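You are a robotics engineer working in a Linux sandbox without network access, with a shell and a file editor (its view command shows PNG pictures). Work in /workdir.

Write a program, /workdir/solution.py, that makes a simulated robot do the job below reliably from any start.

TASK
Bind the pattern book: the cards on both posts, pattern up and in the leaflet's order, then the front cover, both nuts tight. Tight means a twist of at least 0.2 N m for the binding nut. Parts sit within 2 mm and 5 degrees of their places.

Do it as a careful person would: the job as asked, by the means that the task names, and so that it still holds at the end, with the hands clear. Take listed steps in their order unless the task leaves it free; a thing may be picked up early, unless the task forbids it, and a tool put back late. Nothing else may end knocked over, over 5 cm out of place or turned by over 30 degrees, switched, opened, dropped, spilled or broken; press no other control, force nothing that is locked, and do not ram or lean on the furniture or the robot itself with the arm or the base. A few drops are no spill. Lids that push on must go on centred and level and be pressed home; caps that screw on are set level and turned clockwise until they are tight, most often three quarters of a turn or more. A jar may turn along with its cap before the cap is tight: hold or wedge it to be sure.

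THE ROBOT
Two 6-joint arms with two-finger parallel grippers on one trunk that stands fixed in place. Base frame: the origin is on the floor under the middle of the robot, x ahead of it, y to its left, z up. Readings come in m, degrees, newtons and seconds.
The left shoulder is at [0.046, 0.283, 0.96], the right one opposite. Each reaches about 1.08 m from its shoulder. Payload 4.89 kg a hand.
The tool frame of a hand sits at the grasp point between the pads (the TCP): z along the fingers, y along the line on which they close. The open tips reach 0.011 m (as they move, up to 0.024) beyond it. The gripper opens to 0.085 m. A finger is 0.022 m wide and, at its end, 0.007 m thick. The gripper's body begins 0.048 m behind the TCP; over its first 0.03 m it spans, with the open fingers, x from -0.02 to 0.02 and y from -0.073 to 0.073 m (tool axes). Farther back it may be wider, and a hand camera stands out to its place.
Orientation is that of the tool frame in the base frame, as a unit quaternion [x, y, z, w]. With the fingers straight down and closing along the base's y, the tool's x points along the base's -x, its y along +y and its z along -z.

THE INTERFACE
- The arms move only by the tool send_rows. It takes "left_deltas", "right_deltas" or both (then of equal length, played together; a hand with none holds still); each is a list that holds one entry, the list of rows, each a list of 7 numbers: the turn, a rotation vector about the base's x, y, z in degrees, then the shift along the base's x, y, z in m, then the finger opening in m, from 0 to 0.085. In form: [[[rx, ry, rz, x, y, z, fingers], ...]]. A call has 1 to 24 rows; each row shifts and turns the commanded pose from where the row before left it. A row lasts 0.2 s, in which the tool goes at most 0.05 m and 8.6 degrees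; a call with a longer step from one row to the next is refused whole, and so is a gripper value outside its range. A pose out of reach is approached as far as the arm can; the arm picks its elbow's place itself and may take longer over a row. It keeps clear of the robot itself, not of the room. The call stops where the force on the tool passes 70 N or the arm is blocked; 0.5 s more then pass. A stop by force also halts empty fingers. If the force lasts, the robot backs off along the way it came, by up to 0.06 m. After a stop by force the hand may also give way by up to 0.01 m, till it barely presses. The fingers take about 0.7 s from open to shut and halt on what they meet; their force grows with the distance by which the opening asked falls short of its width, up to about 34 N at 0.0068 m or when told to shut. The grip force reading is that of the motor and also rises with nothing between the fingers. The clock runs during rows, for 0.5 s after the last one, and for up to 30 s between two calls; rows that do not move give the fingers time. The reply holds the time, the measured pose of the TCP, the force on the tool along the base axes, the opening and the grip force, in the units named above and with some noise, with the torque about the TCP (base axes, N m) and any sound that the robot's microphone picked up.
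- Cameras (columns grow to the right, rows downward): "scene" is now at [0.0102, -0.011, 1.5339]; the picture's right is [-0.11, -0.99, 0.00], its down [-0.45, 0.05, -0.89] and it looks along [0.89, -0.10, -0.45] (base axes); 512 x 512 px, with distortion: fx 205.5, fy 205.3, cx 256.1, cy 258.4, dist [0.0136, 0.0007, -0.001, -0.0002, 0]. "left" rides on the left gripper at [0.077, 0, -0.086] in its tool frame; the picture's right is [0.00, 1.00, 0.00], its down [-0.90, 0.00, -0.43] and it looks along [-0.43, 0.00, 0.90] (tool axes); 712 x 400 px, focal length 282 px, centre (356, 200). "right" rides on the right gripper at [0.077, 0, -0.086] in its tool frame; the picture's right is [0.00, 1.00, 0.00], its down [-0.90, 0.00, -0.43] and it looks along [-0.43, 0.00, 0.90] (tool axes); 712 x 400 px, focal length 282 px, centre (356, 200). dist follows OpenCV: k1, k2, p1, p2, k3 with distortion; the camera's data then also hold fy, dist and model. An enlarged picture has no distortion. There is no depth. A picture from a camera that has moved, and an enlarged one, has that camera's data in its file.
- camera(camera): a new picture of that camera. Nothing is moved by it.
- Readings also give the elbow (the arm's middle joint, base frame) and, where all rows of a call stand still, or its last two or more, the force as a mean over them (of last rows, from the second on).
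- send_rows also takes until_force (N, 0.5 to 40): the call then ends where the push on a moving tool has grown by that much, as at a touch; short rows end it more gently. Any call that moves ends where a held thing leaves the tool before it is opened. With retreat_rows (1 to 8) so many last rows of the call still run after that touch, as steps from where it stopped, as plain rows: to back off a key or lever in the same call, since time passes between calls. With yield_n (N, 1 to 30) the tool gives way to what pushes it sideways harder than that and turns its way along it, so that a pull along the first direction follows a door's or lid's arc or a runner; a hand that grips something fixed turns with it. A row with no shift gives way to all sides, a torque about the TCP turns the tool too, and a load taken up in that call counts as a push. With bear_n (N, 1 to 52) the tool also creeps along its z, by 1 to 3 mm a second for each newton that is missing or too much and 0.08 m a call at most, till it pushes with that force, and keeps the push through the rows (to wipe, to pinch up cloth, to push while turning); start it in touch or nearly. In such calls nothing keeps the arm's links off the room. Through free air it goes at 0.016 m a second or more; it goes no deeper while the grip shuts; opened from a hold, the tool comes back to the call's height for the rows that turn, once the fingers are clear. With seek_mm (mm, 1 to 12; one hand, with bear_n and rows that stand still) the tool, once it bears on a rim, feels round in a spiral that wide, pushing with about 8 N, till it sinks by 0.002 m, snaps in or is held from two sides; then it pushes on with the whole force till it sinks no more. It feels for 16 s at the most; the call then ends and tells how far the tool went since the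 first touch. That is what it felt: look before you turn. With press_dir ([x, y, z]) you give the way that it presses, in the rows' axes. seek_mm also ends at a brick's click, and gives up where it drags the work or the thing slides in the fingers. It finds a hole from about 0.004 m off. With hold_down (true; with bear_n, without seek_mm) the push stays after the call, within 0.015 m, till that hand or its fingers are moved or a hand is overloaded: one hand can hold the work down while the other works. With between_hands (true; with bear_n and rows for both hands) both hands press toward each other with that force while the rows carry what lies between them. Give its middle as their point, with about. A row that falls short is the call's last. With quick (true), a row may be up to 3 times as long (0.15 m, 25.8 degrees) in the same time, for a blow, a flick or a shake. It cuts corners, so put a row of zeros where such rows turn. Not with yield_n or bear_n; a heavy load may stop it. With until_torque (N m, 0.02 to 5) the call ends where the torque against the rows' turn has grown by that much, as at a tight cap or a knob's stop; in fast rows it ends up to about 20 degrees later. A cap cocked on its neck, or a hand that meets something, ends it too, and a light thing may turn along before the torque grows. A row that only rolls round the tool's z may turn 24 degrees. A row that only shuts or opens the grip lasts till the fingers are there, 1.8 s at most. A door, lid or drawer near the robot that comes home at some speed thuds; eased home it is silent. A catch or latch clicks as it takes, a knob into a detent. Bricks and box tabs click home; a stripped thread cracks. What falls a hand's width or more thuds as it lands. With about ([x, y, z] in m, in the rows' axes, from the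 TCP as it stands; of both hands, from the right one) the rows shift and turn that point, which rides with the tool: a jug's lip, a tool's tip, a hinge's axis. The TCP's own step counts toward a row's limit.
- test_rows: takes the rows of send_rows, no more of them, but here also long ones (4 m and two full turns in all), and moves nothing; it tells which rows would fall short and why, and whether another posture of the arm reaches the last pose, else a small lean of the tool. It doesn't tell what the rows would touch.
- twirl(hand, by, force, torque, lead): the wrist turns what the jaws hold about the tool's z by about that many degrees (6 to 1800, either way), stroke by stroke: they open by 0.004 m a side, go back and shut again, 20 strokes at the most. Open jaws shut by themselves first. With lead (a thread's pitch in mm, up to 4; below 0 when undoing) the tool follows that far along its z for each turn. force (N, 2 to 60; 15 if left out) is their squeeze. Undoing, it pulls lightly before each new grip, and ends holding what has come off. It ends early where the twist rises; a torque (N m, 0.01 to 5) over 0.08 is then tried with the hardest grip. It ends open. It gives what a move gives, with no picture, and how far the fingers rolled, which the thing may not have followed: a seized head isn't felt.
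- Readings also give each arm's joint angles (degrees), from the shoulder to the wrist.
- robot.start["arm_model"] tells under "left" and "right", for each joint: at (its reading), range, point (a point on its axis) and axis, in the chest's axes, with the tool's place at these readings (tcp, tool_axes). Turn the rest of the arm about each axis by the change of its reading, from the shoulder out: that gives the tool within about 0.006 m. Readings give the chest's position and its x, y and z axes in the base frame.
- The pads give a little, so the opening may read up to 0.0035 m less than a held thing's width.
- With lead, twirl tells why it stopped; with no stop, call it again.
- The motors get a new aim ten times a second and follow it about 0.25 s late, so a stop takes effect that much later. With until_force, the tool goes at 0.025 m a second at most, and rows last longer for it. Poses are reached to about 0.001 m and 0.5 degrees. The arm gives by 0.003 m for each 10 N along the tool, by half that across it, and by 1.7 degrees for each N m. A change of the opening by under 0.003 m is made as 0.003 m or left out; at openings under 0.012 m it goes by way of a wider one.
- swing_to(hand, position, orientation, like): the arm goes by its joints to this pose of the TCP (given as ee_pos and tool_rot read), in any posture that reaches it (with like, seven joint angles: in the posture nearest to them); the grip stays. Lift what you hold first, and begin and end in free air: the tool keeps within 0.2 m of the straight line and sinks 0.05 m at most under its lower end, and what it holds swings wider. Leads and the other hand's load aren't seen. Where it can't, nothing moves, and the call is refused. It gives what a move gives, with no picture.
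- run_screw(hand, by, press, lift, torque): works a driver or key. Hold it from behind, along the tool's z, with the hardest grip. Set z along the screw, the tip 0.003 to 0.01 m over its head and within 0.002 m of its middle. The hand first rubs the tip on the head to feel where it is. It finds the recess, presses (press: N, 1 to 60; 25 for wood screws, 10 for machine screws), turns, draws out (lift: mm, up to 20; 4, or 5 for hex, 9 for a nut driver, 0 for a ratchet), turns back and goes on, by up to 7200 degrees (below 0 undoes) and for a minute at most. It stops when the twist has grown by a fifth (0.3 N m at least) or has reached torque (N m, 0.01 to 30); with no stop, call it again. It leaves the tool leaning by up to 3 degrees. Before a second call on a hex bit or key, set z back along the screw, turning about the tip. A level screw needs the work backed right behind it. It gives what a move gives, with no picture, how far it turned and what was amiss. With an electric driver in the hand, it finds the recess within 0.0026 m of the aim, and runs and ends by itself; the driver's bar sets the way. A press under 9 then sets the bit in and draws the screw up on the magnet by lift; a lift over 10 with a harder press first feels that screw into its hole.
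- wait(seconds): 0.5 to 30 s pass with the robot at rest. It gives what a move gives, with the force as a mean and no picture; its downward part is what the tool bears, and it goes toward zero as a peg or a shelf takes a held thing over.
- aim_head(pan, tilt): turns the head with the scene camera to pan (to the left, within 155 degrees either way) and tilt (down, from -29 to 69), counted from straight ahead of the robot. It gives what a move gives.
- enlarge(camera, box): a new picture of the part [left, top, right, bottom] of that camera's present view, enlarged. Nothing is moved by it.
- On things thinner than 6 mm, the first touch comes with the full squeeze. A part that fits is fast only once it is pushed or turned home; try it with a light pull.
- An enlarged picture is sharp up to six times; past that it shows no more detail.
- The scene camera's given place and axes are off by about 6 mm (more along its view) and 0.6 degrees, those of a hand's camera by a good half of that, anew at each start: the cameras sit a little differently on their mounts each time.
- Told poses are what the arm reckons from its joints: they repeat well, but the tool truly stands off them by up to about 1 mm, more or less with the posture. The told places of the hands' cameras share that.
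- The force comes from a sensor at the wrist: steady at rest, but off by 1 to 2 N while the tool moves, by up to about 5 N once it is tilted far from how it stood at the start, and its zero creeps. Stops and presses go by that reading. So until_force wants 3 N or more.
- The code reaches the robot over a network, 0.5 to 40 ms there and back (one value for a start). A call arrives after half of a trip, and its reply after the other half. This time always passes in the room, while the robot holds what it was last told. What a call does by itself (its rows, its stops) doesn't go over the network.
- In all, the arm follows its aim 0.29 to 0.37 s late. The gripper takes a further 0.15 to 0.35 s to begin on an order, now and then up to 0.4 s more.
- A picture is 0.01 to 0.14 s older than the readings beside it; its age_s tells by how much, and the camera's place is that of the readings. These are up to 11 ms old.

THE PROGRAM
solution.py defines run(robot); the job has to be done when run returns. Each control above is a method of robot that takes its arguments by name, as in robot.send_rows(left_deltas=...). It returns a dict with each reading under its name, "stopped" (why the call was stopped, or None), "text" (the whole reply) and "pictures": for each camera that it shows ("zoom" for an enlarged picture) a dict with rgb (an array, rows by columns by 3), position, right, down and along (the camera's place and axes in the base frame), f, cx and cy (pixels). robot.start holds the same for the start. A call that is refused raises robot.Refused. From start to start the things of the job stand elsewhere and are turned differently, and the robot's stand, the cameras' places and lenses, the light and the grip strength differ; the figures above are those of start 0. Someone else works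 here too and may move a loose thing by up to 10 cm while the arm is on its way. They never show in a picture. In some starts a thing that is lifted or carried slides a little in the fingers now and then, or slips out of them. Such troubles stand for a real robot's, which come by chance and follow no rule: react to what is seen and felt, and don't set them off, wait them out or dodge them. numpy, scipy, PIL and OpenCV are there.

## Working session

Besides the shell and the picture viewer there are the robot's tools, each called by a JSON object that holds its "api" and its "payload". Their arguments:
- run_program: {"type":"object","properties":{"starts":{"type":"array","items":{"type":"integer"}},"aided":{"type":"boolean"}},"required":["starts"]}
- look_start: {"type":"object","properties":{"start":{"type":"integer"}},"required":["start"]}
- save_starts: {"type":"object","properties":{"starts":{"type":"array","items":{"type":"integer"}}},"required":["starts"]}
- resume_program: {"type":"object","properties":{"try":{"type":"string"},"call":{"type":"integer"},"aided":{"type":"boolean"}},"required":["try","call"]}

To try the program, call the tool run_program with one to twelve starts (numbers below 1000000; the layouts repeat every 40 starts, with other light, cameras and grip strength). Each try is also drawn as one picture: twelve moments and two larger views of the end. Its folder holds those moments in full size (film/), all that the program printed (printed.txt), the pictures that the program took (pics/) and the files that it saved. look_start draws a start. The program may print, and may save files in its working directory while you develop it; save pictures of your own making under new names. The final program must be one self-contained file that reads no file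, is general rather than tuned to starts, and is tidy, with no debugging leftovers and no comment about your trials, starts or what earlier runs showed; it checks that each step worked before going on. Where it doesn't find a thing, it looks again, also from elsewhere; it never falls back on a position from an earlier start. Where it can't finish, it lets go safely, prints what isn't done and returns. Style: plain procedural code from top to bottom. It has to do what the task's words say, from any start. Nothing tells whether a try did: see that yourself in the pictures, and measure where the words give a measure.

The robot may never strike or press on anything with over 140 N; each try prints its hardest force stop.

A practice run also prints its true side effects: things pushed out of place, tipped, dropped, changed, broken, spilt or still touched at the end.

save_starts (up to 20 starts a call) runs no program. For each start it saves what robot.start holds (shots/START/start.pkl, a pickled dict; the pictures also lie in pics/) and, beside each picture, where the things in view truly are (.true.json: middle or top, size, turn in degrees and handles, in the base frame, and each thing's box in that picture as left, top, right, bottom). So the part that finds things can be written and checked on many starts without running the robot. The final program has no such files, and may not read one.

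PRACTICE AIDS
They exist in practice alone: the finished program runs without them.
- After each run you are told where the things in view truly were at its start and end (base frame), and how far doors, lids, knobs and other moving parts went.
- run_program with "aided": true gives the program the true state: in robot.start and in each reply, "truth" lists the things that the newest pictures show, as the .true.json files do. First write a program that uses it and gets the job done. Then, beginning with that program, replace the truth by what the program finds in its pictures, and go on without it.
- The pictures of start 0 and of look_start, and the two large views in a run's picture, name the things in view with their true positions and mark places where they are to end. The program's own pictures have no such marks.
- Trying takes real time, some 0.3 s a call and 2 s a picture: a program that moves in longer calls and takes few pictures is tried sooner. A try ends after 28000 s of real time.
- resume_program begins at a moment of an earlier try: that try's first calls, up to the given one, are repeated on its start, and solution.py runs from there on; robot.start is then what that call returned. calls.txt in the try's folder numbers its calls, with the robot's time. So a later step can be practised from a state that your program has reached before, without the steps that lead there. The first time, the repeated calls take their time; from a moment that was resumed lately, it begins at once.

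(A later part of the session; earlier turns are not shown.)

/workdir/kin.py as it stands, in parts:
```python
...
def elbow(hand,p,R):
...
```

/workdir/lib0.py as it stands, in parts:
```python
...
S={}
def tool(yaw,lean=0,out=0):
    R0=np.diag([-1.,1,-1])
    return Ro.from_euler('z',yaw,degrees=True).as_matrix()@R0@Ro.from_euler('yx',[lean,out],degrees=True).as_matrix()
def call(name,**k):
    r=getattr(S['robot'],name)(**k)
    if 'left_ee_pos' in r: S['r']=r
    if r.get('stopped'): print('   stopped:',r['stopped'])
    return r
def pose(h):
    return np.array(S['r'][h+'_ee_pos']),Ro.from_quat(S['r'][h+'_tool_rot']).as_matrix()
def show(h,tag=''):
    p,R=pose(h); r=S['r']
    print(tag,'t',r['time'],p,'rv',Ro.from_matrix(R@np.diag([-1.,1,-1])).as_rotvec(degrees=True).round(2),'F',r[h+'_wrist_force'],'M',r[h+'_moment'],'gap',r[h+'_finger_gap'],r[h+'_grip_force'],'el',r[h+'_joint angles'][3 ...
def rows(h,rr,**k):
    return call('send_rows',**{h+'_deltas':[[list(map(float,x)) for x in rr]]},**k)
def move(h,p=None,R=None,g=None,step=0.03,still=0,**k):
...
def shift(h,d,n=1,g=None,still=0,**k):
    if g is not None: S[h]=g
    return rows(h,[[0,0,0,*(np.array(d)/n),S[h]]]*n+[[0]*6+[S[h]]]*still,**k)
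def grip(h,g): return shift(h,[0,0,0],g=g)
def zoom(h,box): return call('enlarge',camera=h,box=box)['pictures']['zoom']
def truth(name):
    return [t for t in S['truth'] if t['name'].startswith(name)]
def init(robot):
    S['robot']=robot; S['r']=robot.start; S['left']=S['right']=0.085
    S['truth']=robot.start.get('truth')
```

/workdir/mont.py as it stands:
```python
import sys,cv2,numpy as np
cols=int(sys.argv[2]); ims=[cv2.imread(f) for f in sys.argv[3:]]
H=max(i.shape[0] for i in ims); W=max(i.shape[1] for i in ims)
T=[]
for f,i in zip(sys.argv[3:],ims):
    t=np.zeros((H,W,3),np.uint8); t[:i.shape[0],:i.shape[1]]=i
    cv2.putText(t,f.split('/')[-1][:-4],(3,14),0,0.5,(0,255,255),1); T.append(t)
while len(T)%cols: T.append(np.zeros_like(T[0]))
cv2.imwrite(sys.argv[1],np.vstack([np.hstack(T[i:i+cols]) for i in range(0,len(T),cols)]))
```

View /workdir/pics/m.png

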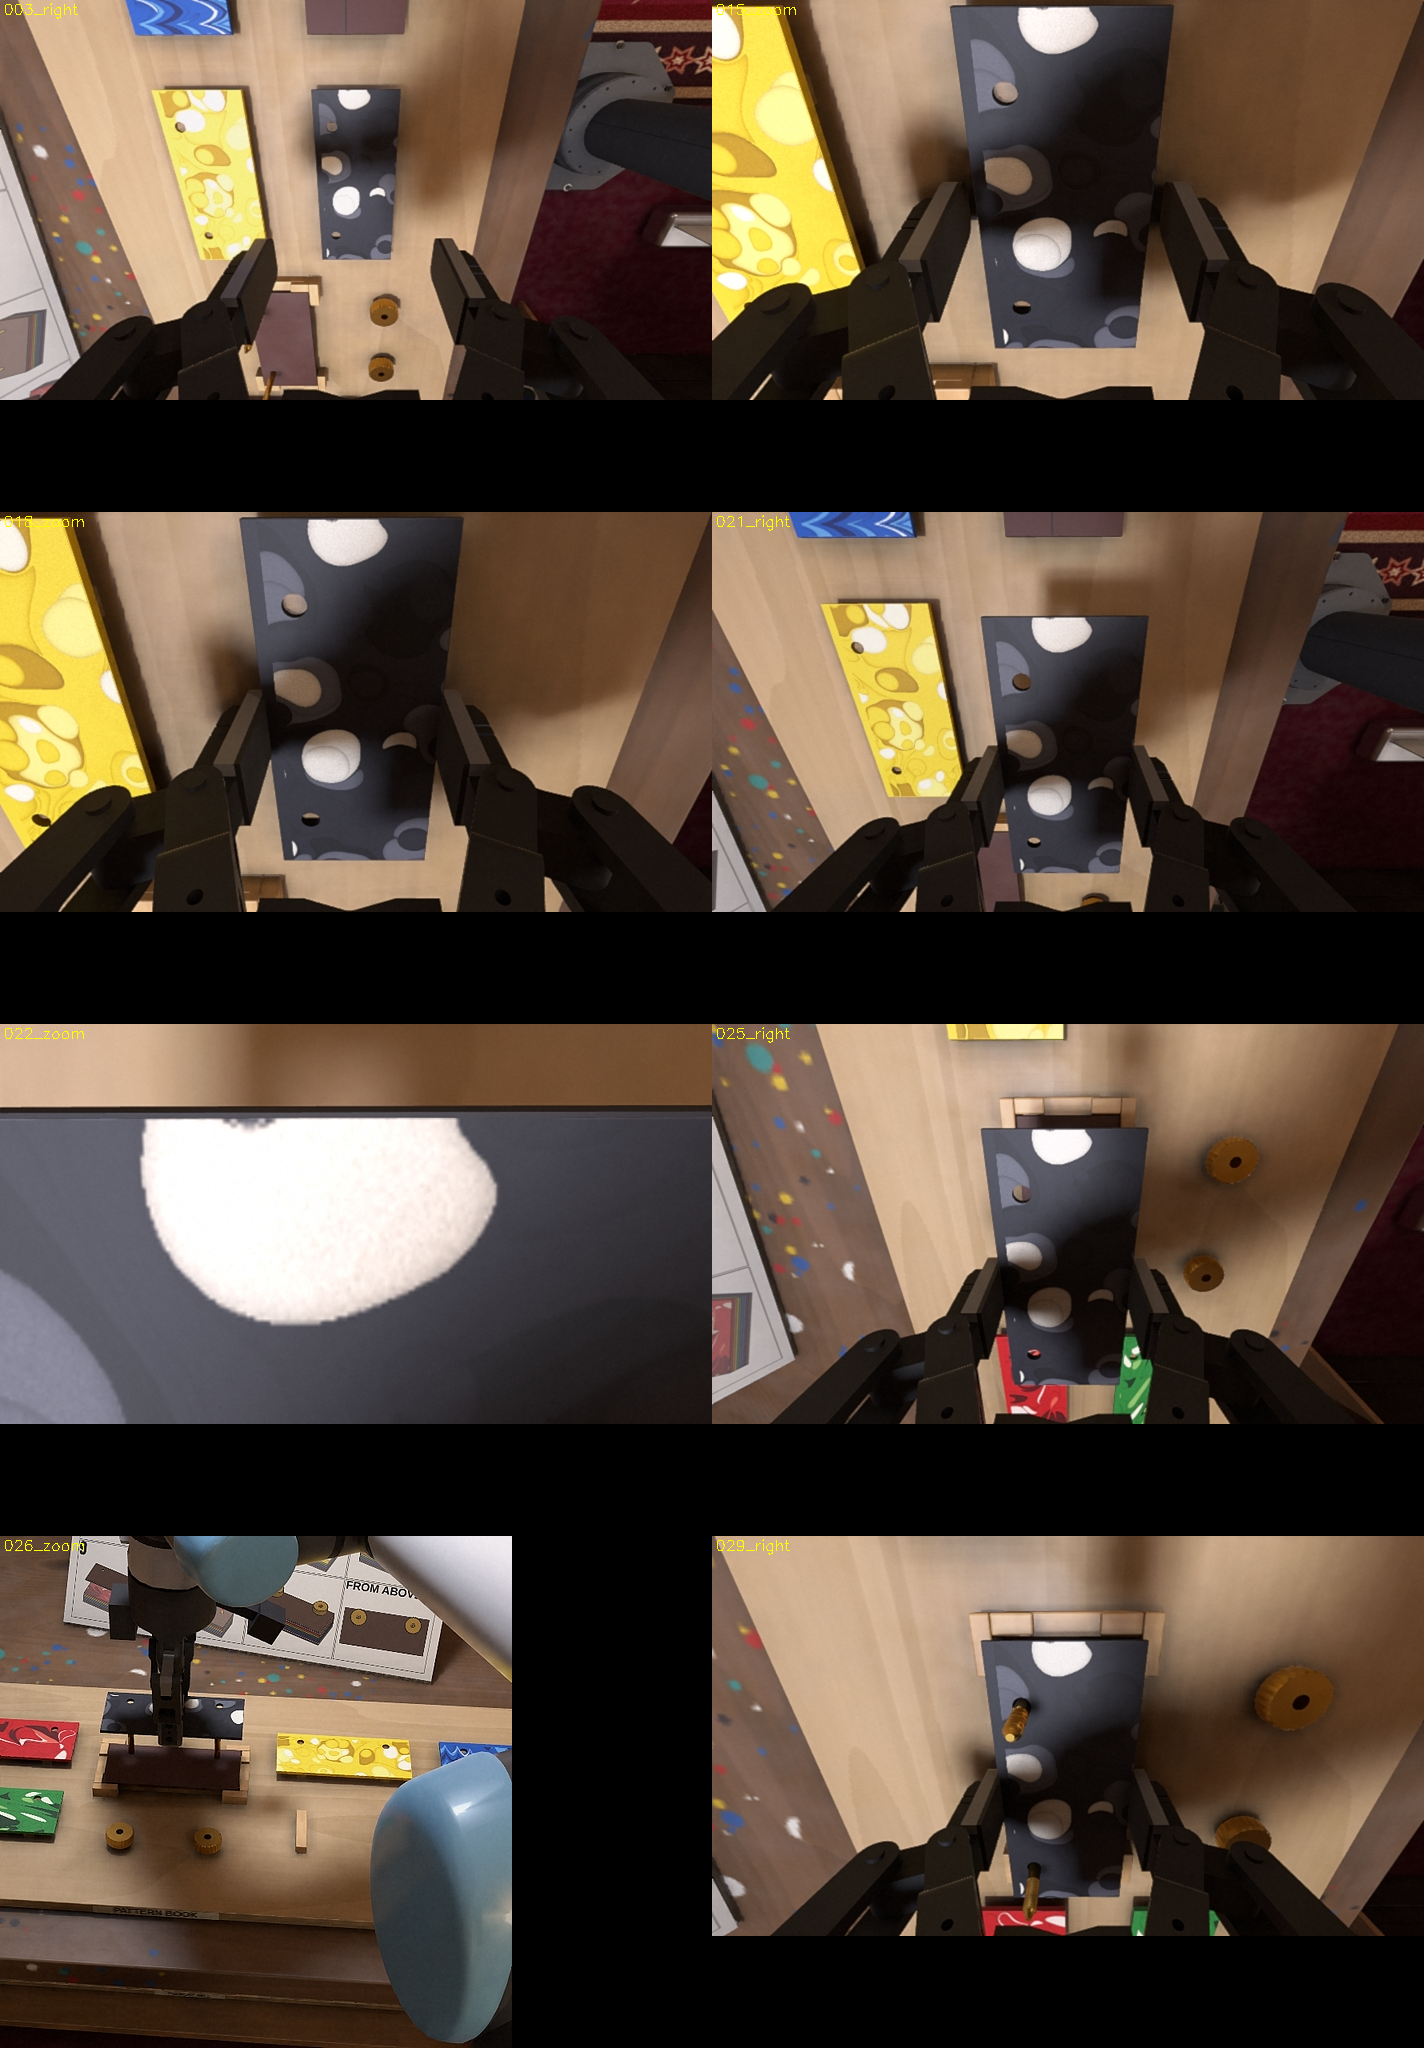

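```bash
cd /workdir; cat > exp.py <<'EOF'
def fine(h,p,R):
    move(h,np.array(p)+[0,0,0.008],R)
    for dz in (0.004,0.002,0):
        move(h,np.array(p)+[0,0,dz],R)
def run(robot):
    init(robot)
    b=np.array(truth('back')[0]['centre'])
    top=0.765
    last=None
    for nm in ['black','purple','blue','green','yellow','orange','red','front']:
        t=truth(nm)[0]; c=np.array(t['centre'])
        h='right' if c[1]<b[1] else 'left'
        if last and last!=h:
            move(last,[0.68,b[1]+(0.3 if last=='left' else -0.3),0.9],step=0.045)
        last=h
        R=tool(90 if h=='right' else -90)
        move(h,[c[0],c[1],0.85],R,g=0.066,step=0.045)
        fine(h,[c[0],c[1],0.7744],R)
        grip(h,0.053)
        shift(h,[0,0,0.06],n=3)
        move(h,[b[0],b[1],0.836],R)
        fine(h,[b[0],b[1],0.822],R); show(h,nm+' over')
        shift(h,[0,0,top+0.0205-0.822],n=10,until_force=5); show(h,'down')
        grip(h,0.066)
        shift(h,[0,0,0.06],n=3)
        top+=t['size'][2]
    move('right',[0.68,b[1]-0.3,0.9],step=0.045)
    h='left'; R=tool(0)
    c=np.array(truth('binding')[0]['centre'])
    move(h,[c[0],c[1],0.85],R,g=0.04,step=0.045)
    call('camera',camera=h)
    fine(h,[c[0],c[1],0.779],R)
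    grip(h,0.022); show(h,'nut')
    shift(h,[0,0,0.065],n=3)
    zoom(h,[276,190,436,280])
    move(h,[b[0]+0.016,b[1]+0.04,0.85],R)
    fine(h,[b[0]+0.016,b[1]+0.04,0.835],R); show(h,'over')
    zoom(h,[276,190,436,280])
    r=shift(h,[0,0,-0.02],n=20,until_force=4); show(h,'touch')
    r=zoom(h,[276,190,436,280])
    for i in range(3):
        r=call('twirl',hand=h,by=720,torque=0.3,lead=1.0); show(h,'twirl'); print(r['text'].split('head pan')[1])
        r=call('enlarge',camera=h,box=[276,190,436,280]); print([t for t in r['truth'] if 'nut' in t['name']])
EOF
cat lib0.py exp.py > solution.py
```

```text
(no output)
```

{"api": "run_program", "payload": {"starts": [1], "aided": true}}

```text
start 1: the program ran to its end; ended at 340 s after 150 calls; force stops 0; side effects: none; picture: runs/006_start1/film.png
truly, at the start (base frame, m): black pattern card middle [0.731, -0.085, 0.762], turned -90.0 degrees; purple pattern card middle [0.831, 0.405, 0.762], turned -90.0 degrees; blue pattern card middle [0.831, -0.245, 0.762], turned -90.0 degrees; green pattern card middle [0.731, 0.245, 0.762], turned -90.0 degrees; yellow pattern card middle [0.831, -0.085, 0.762], turned -90.0 degrees; orange pattern card middle [0.731, 0.405, 0.762], turned -90.0 degrees; red pattern card middle [0.831, 0.245, 0.762], turned -90.0 degrees; front cover middle [0.731, -0.245, 0.763], turned -90.0 degrees; binding nut middle [0.706, 0.12, 0.76], turned -90.0 degrees; binding nut middle [0.706, 0.04, 0.76], turned -90.0 degrees; kit board middle [0.781, 0.08, 0.752], turned -90.0 degrees; back cover middle [0.801, 0.08, 0.783], turned -90.0 degrees
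truly, at the end (base frame, m): black pattern card middle [0.801, 0.081, 0.766], turned -90.0 degrees; purple pattern card middle [0.801, 0.08, 0.769], turned -90.0 degrees; blue pattern card middle [0.801, 0.08, 0.772], turned -90.0 degrees; green pattern card middle [0.801, 0.08, 0.775], turned -90.0 degrees; yellow pattern card middle [0.801, 0.081, 0.778], turned -90.0 degrees; orange pattern card middle [0.8, 0.081, 0.781], turned -90.0 degrees; red pattern card middle [0.801, 0.081, 0.784], turned -90.0 degrees; front cover middle [0.8, 0.081, 0.788], turned -90.0 degrees; binding nut middle [0.816, 0.123, 0.797], turned -85.0 degrees; binding nut middle [0.706, 0.04, 0.76], turned -90.0 degrees; back cover middle [0.8, 0.081, 0.783], turned -90.0 degrees; kit board middle [0.781, 0.08, 0.752], turned -90.0 degrees; leaflet middle [1.113, 0.005, 0.873], turned -101.0 degrees
 0.3, -0.2] M [-0.04, 0.06, 0.03] gap 0.0562 17.9 el 59.9
red over t 140.1 [0.8016 0.0805 0.8223] rv [  0.25  -0.   -90.32] F [0.1, 0.5, -0.4] M [-0.09, -0.02, 0.0] gap 0.0562 17.5 el 58.9
down t 142.7 [0.8013 0.0806 0.8048] rv [  0.38  -0.13 -90.32] F [-0.4, 0.2, 0.5] M [-0.01, -0.01, 0.05] gap 0.0562 17.6 el 59.7
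front over t 160.4 [0.8003 0.0804 0.8224] rv [-0.38 -0.13 89.84] F [0.3, -0.2, -0.4] M [0.04, 0.06, 0.04] gap 0.0562 17.8 el 29.6
down t 163.0 [0.8005 0.0802 0.8072] rv [-0.38 -0.13 89.84] F [0.7, -0.2, -0.5] M [0.0, 0.1, 0.01] gap 0.0562 17.4 el 30.6
nut t 175.9 [0.7058 0.1196 0.7791] rv [ 0.    0.11 -0.34] F [0.2, 0.1, 0.4] M [-0.01, 0.04, 0.01] gap 0.0261 17.8 el 85.0
over t 181.8 [0.8172 0.1195 0.8348] rv [0.11 0.46 0.11] F [-0.3, 0.2, -0.5] M [-0.01, -0.06, 0.01] gap 0.0261 18.5 el 58.0
   stopped: stopped in row 16 (left hand): the force on the tool changed by as much as was asked; the commanded pose now lies on the row's line, as far along as the tool got
touch t 185.5 [0.817  0.121  0.8213] rv [0.11 0.34 0.11] F [-0.2, 0.8, 0.5] M [0.03, -0.08, 0.01] gap 0.0261 17.4 el 58.8
twirl t 237.1 [0.817  0.1212 0.8201] rv [-0.57  0.46  0.23] F [0.0, 0.1, -0.3] M [-0.02, -0.01, 0.02] gap 0.0386 0.1 el 59.2
, tilt: [4.2, 44.1]
fingers rolled: 720.0
strokes: 6
[{'name': 'binding nut', 'centre': [0.817, 0.121, 0.801], 'size': [0.026, 0.026, 0.015], 'yaw': -89.0, 'tilt': 0, 'foot_top_z': [0.794, 0.809]}, {'name': 'binding nut', 'centre': [0.706, 0.04, 0.76], 'size': [0.026, 0.026, 0.015], 'yaw': -90.0, 'tilt': 0, 'foot_top_z': [0.753, 0.768]}]
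twirl t 288.4 [0.8173 0.1228 0.8195] rv [-1.49  0.23  0.11] F [0.0, 0.0, -0.3] M [-0.01, 0.0, 0.01] gap 0.0386 0.1 el 59.9
, tilt: [4.2, 44.1]
fingers rolled: 720.0
strokes: 6
[{'name': 'binding nut', 'centre': [0.817, 0.123, 0.799], 'size': [0.026, 0.026, 0.015], 'yaw': -88.0, 'tilt': 0, 'foot_top_z': [0.792, 0.807]}, {'name': 'binding nut', 'centre': [0.706, 0.04, 0.76], 'size': [0.026, 0.026, 0.015], 'yaw': -90.0, 'tilt': 0, 'foot_top_z': [0.753, 0.768]}]
twirl t 339.5 [0.8158 0.1231 0.8204] rv [-2.41 -0.23  0.34] F [0.0, 0.6, 0.0] M [-0.08, -0.03, 0.0] gap 0.0386 0.1 el 61.2
, tilt: [4.2, 44.1]
fingers rolled: 720.0
strokes: 6
[{'name': 'binding nut', 'centre': [0.816, 0.123, 0.797], 'size': [0.026, 0.026, 0.015], 'yaw': -85.0, 'tilt': 0, 'foot_top_z': [0.79, 0.805]}, {'name': 'binding nut', 'centre': [0.706, 0.04, 0.76], 'size': [0.026, 0.026, 0.015], 'yaw': -90.0, 'tilt': 0, 'foot_top_z': [0.753, 0.768]}]
```

```bash
cd /workdir; cut -c1-170 runs/006_start1/printed.txt | head -16;  python3 mont.py pics/m.png 2 $(ls runs/006_start1/pics/*.png | tail -n 6); tail -12 runs/006_start1/calls.txt
```

```text
black over t 15.5 [0.8013 0.0804 0.8218] rv [-0.25 -0.13 89.84] F [0.5, -0.4, -0.9] M [0.06, 0.09, 0.0] gap 0.0562 17.7 el 29.3
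down t 18.1 [0.801  0.0805 0.7851] rv [-0.25 -0.13 89.84] F [-0.1, -0.7, -0.8] M [0.1, 0.01, 0.0] gap 0.0562 18.1 el 31.4
purple over t 38.3 [0.8007 0.0804 0.8223] rv [  0.     0.51 -89.84] F [0.1, -0.1, 0.1] M [-0.01, 0.0, 0.01] gap 0.0562 17.9 el 58.3
down t 40.9 [0.8007 0.0799 0.7884] rv [  0.     0.51 -89.84] F [0.3, 0.1, -0.2] M [-0.01, 0.02, 0.01] gap 0.0562 18.4 el 59.5
blue over t 60.8 [0.8014 0.0801 0.8209] rv [-0.25  0.13 89.92] F [0.5, -0.3, -0.4] M [0.06, 0.11, 0.01] gap 0.0562 17.9 el 28.8
down t 63.4 [0.8013 0.0801 0.7911] rv [-0.25  0.13 89.92] F [0.7, -0.6, -0.8] M [0.1, 0.08, 0.01] gap 0.0562 17.9 el 30.7
green over t 81.9 [0.8014 0.0803 0.8217] rv [  0.13  -0.25 -89.92] F [-0.3, 0.0, 0.4] M [0.0, -0.06, 0.02] gap 0.0562 18.1 el 59.0
   stopped: stopped in row 5 (left hand): the force on the tool changed by as much as was asked; the commanded pose now lies on the row's line, as far along as the tool g
down t 83.5 [0.8013 0.0803 0.8147] rv [  0.    -0.13 -89.92] F [-0.1, 0.4, -0.8] M [-0.03, -0.04, 0.01] gap 0.0562 17.6 el 59.3
yellow over t 101.8 [0.8016 0.0802 0.8218] rv [ 0.25 -0.25 89.84] F [0.0, -0.6, -0.8] M [0.08, 0.01, 0.0] gap 0.0562 16.8 el 29.3
down t 104.4 [0.8016 0.0801 0.7977] rv [ 0.13 -0.13 89.84] F [0.2, 0.1, -0.3] M [-0.01, 0.03, 0.01] gap 0.0562 17.0 el 30.8
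orange over t 122.6 [0.8006 0.0806 0.8221] rv [  0.38   0.   -89.84] F [0.2, 0.3, -0.1] M [-0.02, 0.02, 0.01] gap 0.0562 18.0 el 59.2
down t 125.2 [0.8006 0.0806 0.8008] rv [  0.38   0.   -89.84] F [0.4, 0.3, -0.2] M [-0.04, 0.06, 0.03] gap 0.0562 17.9 el 59.9
red over t 140.1 [0.8016 0.0805 0.8223] rv [  0.25  -0.   -90.32] F [0.1, 0.5, -0.4] M [-0.09, -0.02, 0.0] gap 0.0562 17.5 el 58.9
down t 142.7 [0.8013 0.0806 0.8048] rv [  0.38  -0.13 -90.32] F [-0.4, 0.2, 0.5] M [-0.01, -0.01, 0.05] gap 0.0562 17.6 el 59.7
front over t 160.4 [0.8003 0.0804 0.8224] rv [-0.38 -0.13 89.84] F [0.3, -0.2, -0.4] M [0.04, 0.06, 0.04] gap 0.0562 17.8 el 29.6
139 180.2 s send_rows
140 181.0 s send_rows
141 181.8 s send_rows
142 181.9 s enlarge
143 185.5 s send_rows
144 185.6 s enlarge
145 237.1 s twirl
146 237.2 s enlarge
147 288.4 s twirl
148 288.4 s enlarge
149 339.5 s twirl
150 339.5 s enlarge
```

View /workdir/pics/m.png

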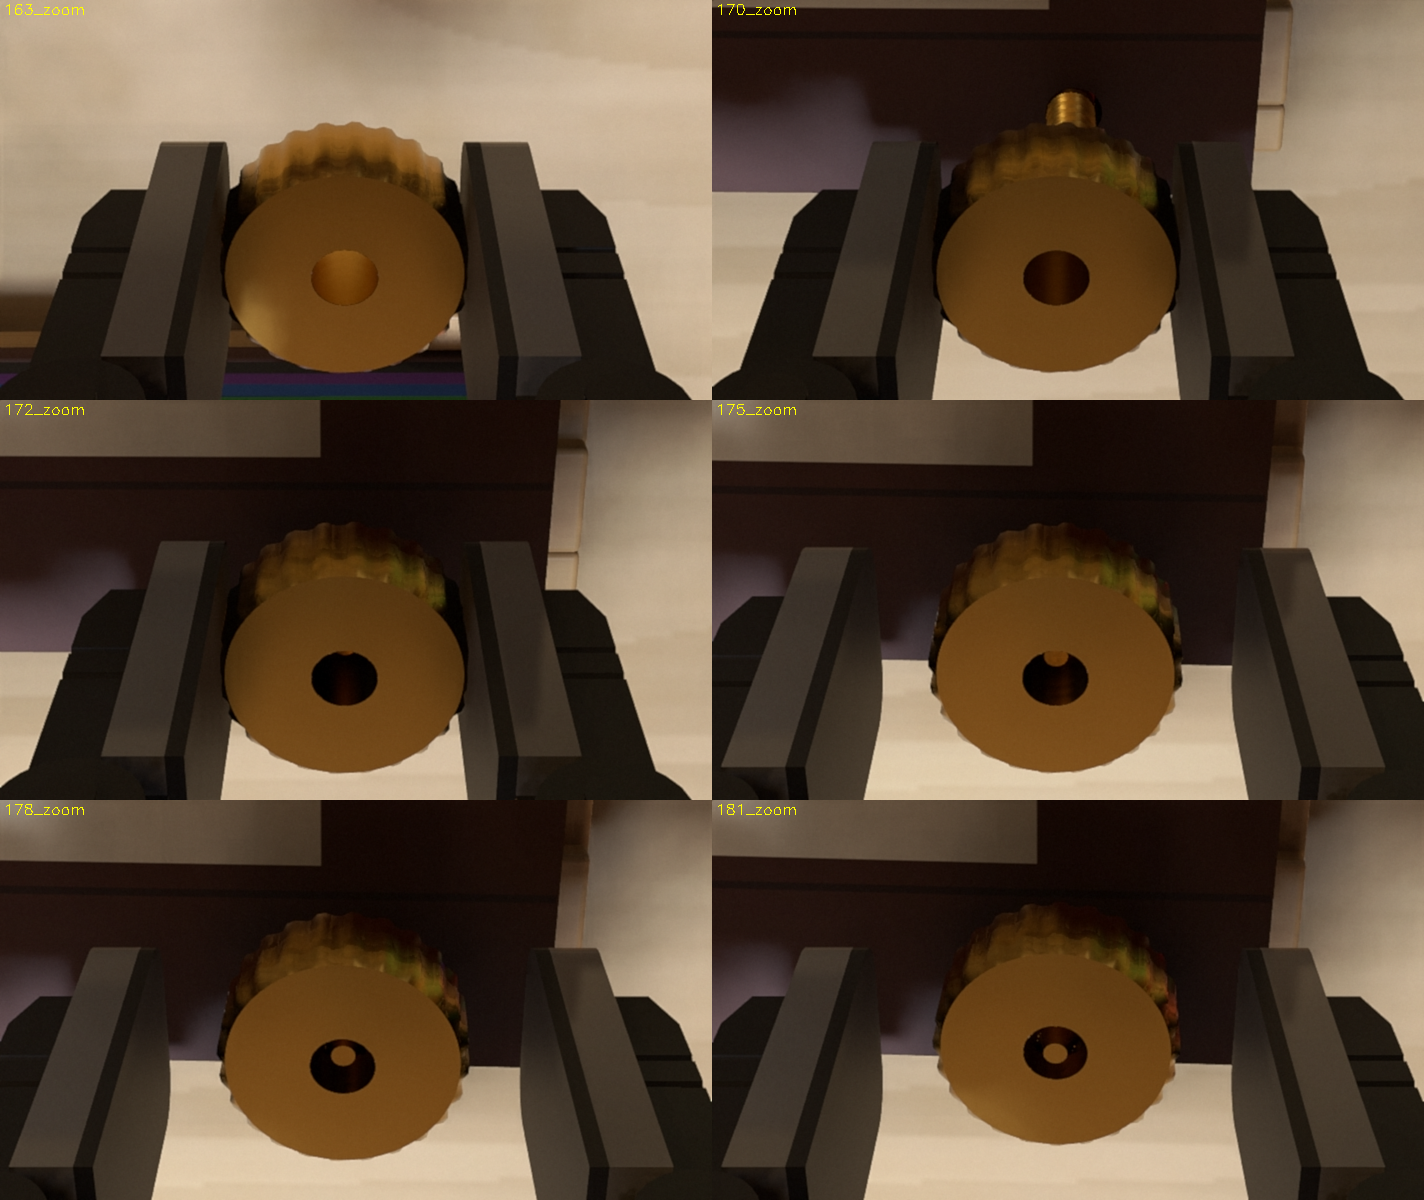

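```bash
cd /workdir; cat > exp.py <<'EOF'
def run(robot):
    init(robot)
    h='left'
    r=call('wait',seconds=0.5)
    S[h]=0.0386
    for i in range(1):
        r=call('twirl',hand=h,by=720,torque=0.3,lead=1.0); show(h,'twirl'); print(r['text'].split('head pan')[1])
        r=call('enlarge',camera=h,box=[276,190,436,280]); print([t for t in r['truth'] if 'nut' in t['name']])
    grip(h,0.0); show(h,'grip')
    for i in range(8):
        rows(h,[[0,0,-2,0,0,0,0]]*1+[[0]*7]*2); show(h,'turn')
    r=call('enlarge',camera=h,box=[276,190,436,280]); print([t for t in r['truth'] if 'nut' in t['name']])
    grip(h,0.04); show(h,'open')
    shift(h,[0,0,0.05],n=3)
    r=call('camera',camera=h); print([t for t in r['truth'] if 'nut' in t['name']])
    call('enlarge',camera='scene',box=[225,215,311,301])
EOF
cat lib0.py exp.py > solution.py
cat > meas.py <<'EOF'
import json,numpy as np,cv2,sys
def load(f):
    c=json.load(open(f+'.json')); c={k:(np.array(v) if isinstance(v,list) else v) for k,v in c.items()}
    c['rgb']=cv2.imread(f+'.png')[:,:,::-1].copy(); return c
def ortho(c,z,x0,x1,y0,y1,s):
    X,Y=np.meshgrid(np.arange(x1,x0,-s),np.arange(y1,y0,-s),indexing='ij')
    d=np.stack([X,Y,0*X+z],-1)-c['position']; w=d@c['along']
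    return cv2.remap(c['rgb'],(c['cx']+c['f']*(d@c['right'])/w).astype('f4'),(c['cy']+c['f']*(d@c['down'])/w).astype('f4'),cv2.INTER_CUBIC)
if __name__=='__main__':
    a=ortho(load('runs/005_start1/pics/015_zoom'),0.764,0.691,0.771,-0.16,-0.01,0.000125)
    b=ortho(load('runs/004_start1/pics/005_zoom'),0.765,0.751,0.851,-0.005+0.01,0.155,0.000125)
    W=min(a.shape[1],b.shape[1])
    cv2.imwrite('pics/m.png',np.vstack([a[:,:W],b[:,:W]])[:,:,::-1])
EOF
python3 meas.py
```

```text
(no output)
```

{"api": "resume_program", "payload": {"try": "006_start1", "call": 150, "aided": true}}

```text
start 1: the program ran to its end; ended at 369 s after 17 calls; force stops 0; side effects: none; picture: runs/007_start1/film.png
truly, at the start (base frame, m): black pattern card middle [0.731, -0.085, 0.762], turned -90.0 degrees; purple pattern card middle [0.831, 0.405, 0.762], turned -90.0 degrees; blue pattern card middle [0.831, -0.245, 0.762], turned -90.0 degrees; green pattern card middle [0.731, 0.245, 0.762], turned -90.0 degrees; yellow pattern card middle [0.831, -0.085, 0.762], turned -90.0 degrees; orange pattern card middle [0.731, 0.405, 0.762], turned -90.0 degrees; red pattern card middle [0.831, 0.245, 0.762], turned -90.0 degrees; front cover middle [0.731, -0.245, 0.763], turned -90.0 degrees; binding nut middle [0.706, 0.12, 0.76], turned -90.0 degrees; binding nut middle [0.706, 0.04, 0.76], turned -90.0 degrees; kit board middle [0.781, 0.08, 0.752], turned -90.0 degrees; back cover middle [0.801, 0.08, 0.783], turned -90.0 degrees
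truly, at the end (base frame, m): black pattern card middle [0.801, 0.081, 0.766], turned -91.0 degrees; purple pattern card middle [0.801, 0.08, 0.769], turned -91.0 degrees; blue pattern card middle [0.801, 0.08, 0.772], turned -91.0 degrees; green pattern card middle [0.801, 0.08, 0.775], turned -91.0 degrees; yellow pattern card middle [0.801, 0.081, 0.778], turned -91.0 degrees; orange pattern card middle [0.801, 0.081, 0.781], turned -91.0 degrees; red pattern card middle [0.801, 0.081, 0.784], turned -91.0 degrees; front cover middle [0.8, 0.081, 0.788], turned -91.0 degrees; binding nut middle [0.817, 0.122, 0.797], turned -126.0 degrees; binding nut middle [0.706, 0.04, 0.76], turned -90.0 degrees; back cover middle [0.801, 0.08, 0.783], turned -90.0 degrees; kit board middle [0.781, 0.08, 0.752], turned -90.0 degrees; leaflet middle [1.113, 0.005, 0.873], turned -101.0 degrees
   stopped: the twist at the wrist rose to the torque asked for
twirl t 355.4 [0.816  0.1229 0.8203] rv [-2.07  0.35 18.07] F [0.2, 0.2, -0.1] M [-0.02, 0.02, 0.0] gap 0.0394 0.1 el 60.6
, tilt: [4.2, 44.1]
fingers rolled: 36.0
strokes: 2
stopped: the twist at the wrist rose to the torque asked for
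[{'name': 'binding nut', 'centre': [0.817, 0.123, 0.797], 'size': [0.026, 0.026, 0.015], 'yaw': -117.0, 'tilt': 0, 'foot_top_z': [0.79, 0.805]}, {'name': 'binding nut', 'centre': [0.706, 0.04, 0.76], 'size': [0.026, 0.026, 0.015], 'yaw': -90.0, 'tilt': 0, 'foot_top_z': [0.753, 0.768]}]
grip t 356.8 [0.816  0.1228 0.8204] rv [-2.07  0.35 18.07] F [0.5, 0.1, 0.1] M [-0.04, 0.06, 0.01] gap 0.0254 32.3 el 60.6
turn t 358.0 [0.8163 0.1227 0.8205] rv [-2.07  0.46 16.44] F [1.8, -0.4, 0.3] M [-0.06, 0.01, 0.2] gap 0.0254 32.2 el 60.5
turn t 359.2 [0.8165 0.1227 0.8206] rv [-1.95  0.46 14.7 ] F [1.2, -0.7, 0.3] M [-0.01, -0.03, 0.21] gap 0.0254 31.7 el 60.3
turn t 360.4 [0.8166 0.1226 0.8206] rv [-1.95  0.46 12.63] F [0.8, -0.6, 0.1] M [0.04, 0.0, 0.28] gap 0.0257 32.1 el 60.1
turn t 361.6 [0.8167 0.1227 0.8206] rv [-1.95  0.57 10.79] F [1.4, -2.5, -0.1] M [-0.01, 0.04, 0.3] gap 0.0257 32.0 el 60.1
turn t 362.9 [0.8163 0.1226 0.8208] rv [-1.95  0.46  8.72] F [2.9, -0.5, 0.1] M [0.04, -0.05, 0.29] gap 0.0257 31.6 el 60.2
turn t 364.1 [0.8163 0.1226 0.8208] rv [-1.95  0.34  6.99] F [1.6, -2.3, -0.3] M [-0.03, 0.01, 0.32] gap 0.0257 32.0 el 60.1
turn t 365.3 [0.8165 0.1226 0.8208] rv [-1.83  0.57  4.93] F [1.1, -0.3, -0.1] M [-0.02, 0.04, 0.29] gap 0.0257 32.1 el 59.9
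turn t 366.5 [0.8164 0.1228 0.8208] rv [-2.29  0.57  2.87] F [1.3, -2.4, 0.0] M [-0.02, 0.07, 0.3] gap 0.0257 31.4 el 60.1
[{'name': 'binding nut', 'centre': [0.817, 0.122, 0.798], 'size': [0.026, 0.026, 0.015], 'yaw': -126.0, 'tilt': 1, 'foot_top_z': [0.79, 0.805]}, {'name': 'binding nut', 'centre': [0.706, 0.04, 0.76], 'size': [0.026, 0.026, 0.015], 'yaw': -90.0, 'tilt': 0, 'foot_top_z': [0.753, 0.768]}]
open t 367.7 [0.8163 0.1229 0.8206] rv [-2.29  0.57  2.29] F [0.4, 0.5, -0.4] M [-0.08, 0.02, 0.02] gap 0.041 0.0 el 60.1
[{'name': 'binding nut', 'centre': [0.817, 0.122, 0.797], 'size': [0.026, 0.026, 0.015], 'yaw': -126.0, 'tilt': 0, 'foot_top_z': [0.79, 0.805]}, {'name': 'binding nut', 'centre': [0.706, 0.04, 0.76], 'size': [0.026, 0.026, 0.015], 'yaw': -90.0, 'tilt': 0, 'foot_top_z': [0.753, 0.768]}]
```

View /workdir/pics/m.png

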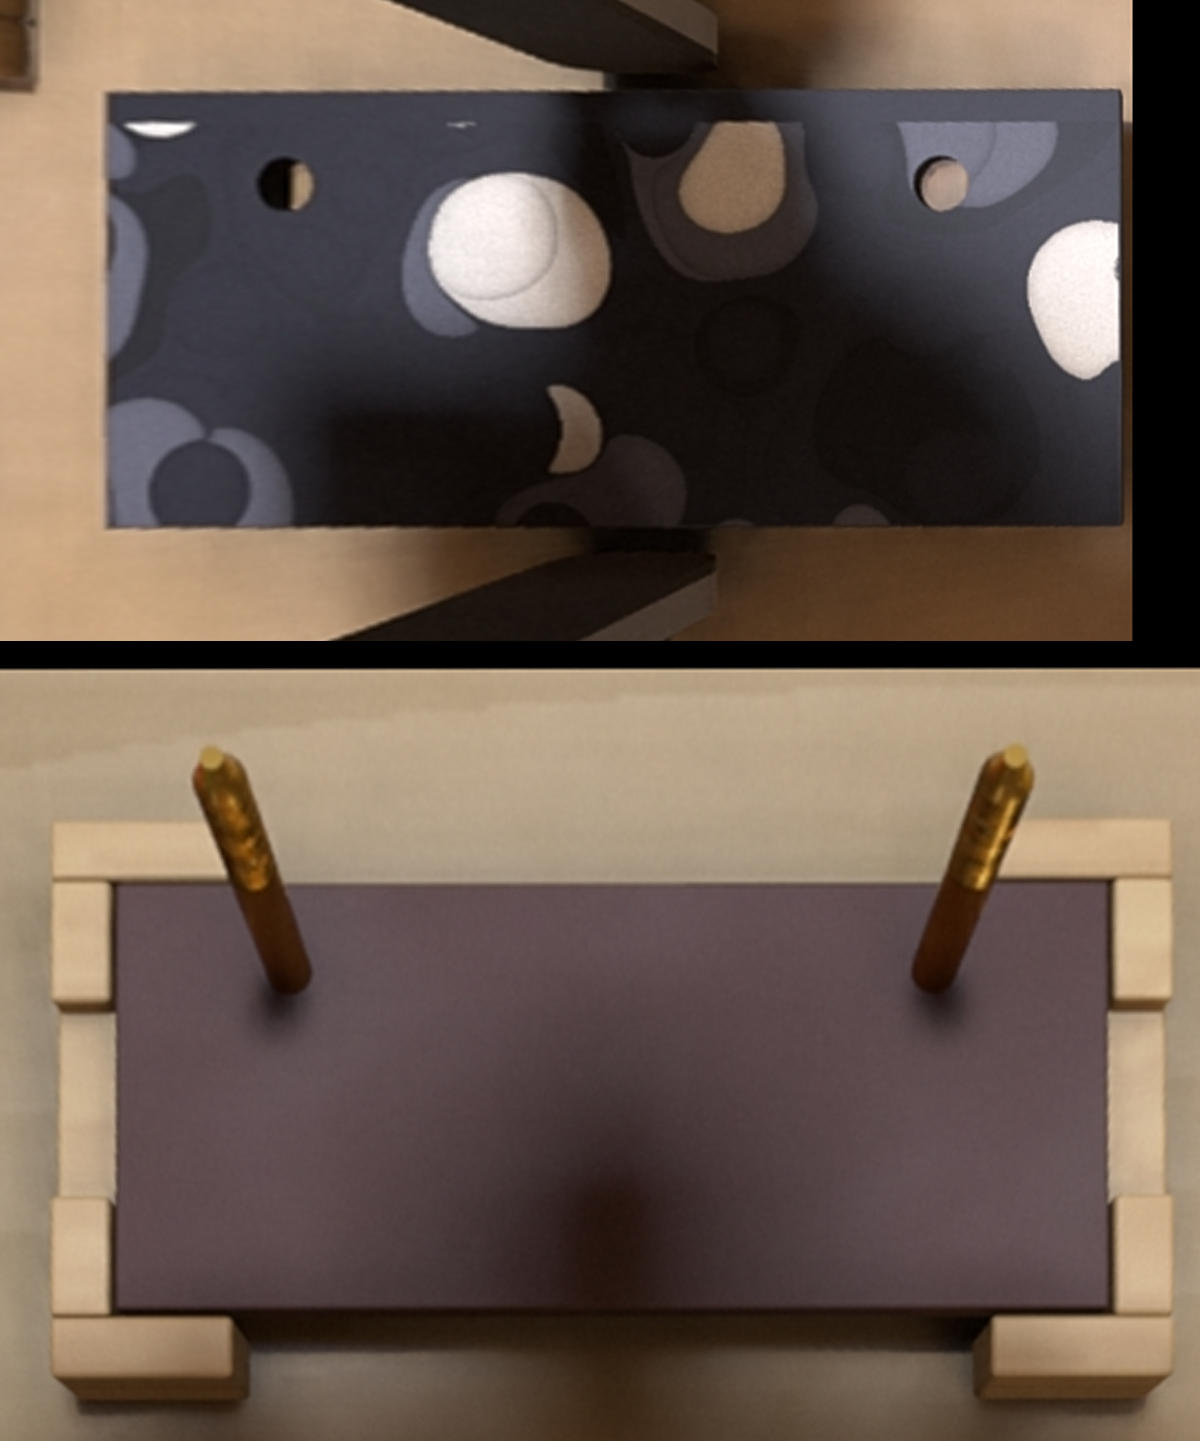

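```bash
cd /workdir; cat kin.py | sed -n '3,12p' > elb.txt; cat > exp.py <<'EOF'
def run(robot):
    init(robot)
    c=np.array(truth('black')[0]['centre'])+[0.05,0.165,0]
    move('left',[0.5,0.45,1.0],step=0.045); move('right',[0.5,-0.45,1.0],step=0.045)
    call('aim_head',pan=0,tilt=38)
    call('camera',camera='scene')
    call('enlarge',camera='scene',box=[128,128,384,384])
    r=call('enlarge',camera='scene',box=[186,180,316,310])
    for h,s in (('left',1),('right',-1)):
        aim=c+[0,s*0.18,0]
        for yaw,lean,out in ((0,0,0),(90,0,0),(90,-22,0),(-90,0,0),(-90,-22,0)):
            R=tool(yaw,lean,out)
            look=R@np.array([-0.26,0,0.966])
            p=aim-0.25*look-R@np.array([0.077,0,-0.086])
            while elbow(h,p,R)<0.012: p[0]-=0.005
            if yaw==-90 and lean==0: move(h,R=tool(0))
            r=move(h,p,R,step=0.045); show(h,'view %.3f'%elbow(h,p,R))
            call('camera',camera=h)
        move(h,R=tool(0))
        if h=='left':
            R=tool(-90)
            for m in (0.05,0.008,0.004):
                p=np.array([0.99,0.2,0.84])
                while elbow(h,p,R)<m: p[0]-=0.0005
                print('margin',m,p)
                for i in range(6):
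                    move(h,p,R); print('   ',S['r']['time'],((pose(h)[0]-p)*1000).round(1),Ro.from_matrix(pose(h)[1]@R.T).as_rotvec(degrees=True).round(2),S['r'][h+'_joint angles'][3])
                for i in range(3):
                    shift(h,[0,0,-0.01],n=5,until_force=3);print('   d',S['r']['time'],((pose(h)[0]-p)*1000).round(1),Ro.from_matrix(pose(h)[1]@R.T).as_rotvec(degrees=True).round(2),S['r'][h+'_joint angles'][3])
                shift(h,[0,0,0.03],n=2)
        move(h,[0.5,s*0.45,1.0],tool(0),step=0.045)
EOF
cat lib0.py elb.txt exp.py > solution.py
```

```text
(no output)
```

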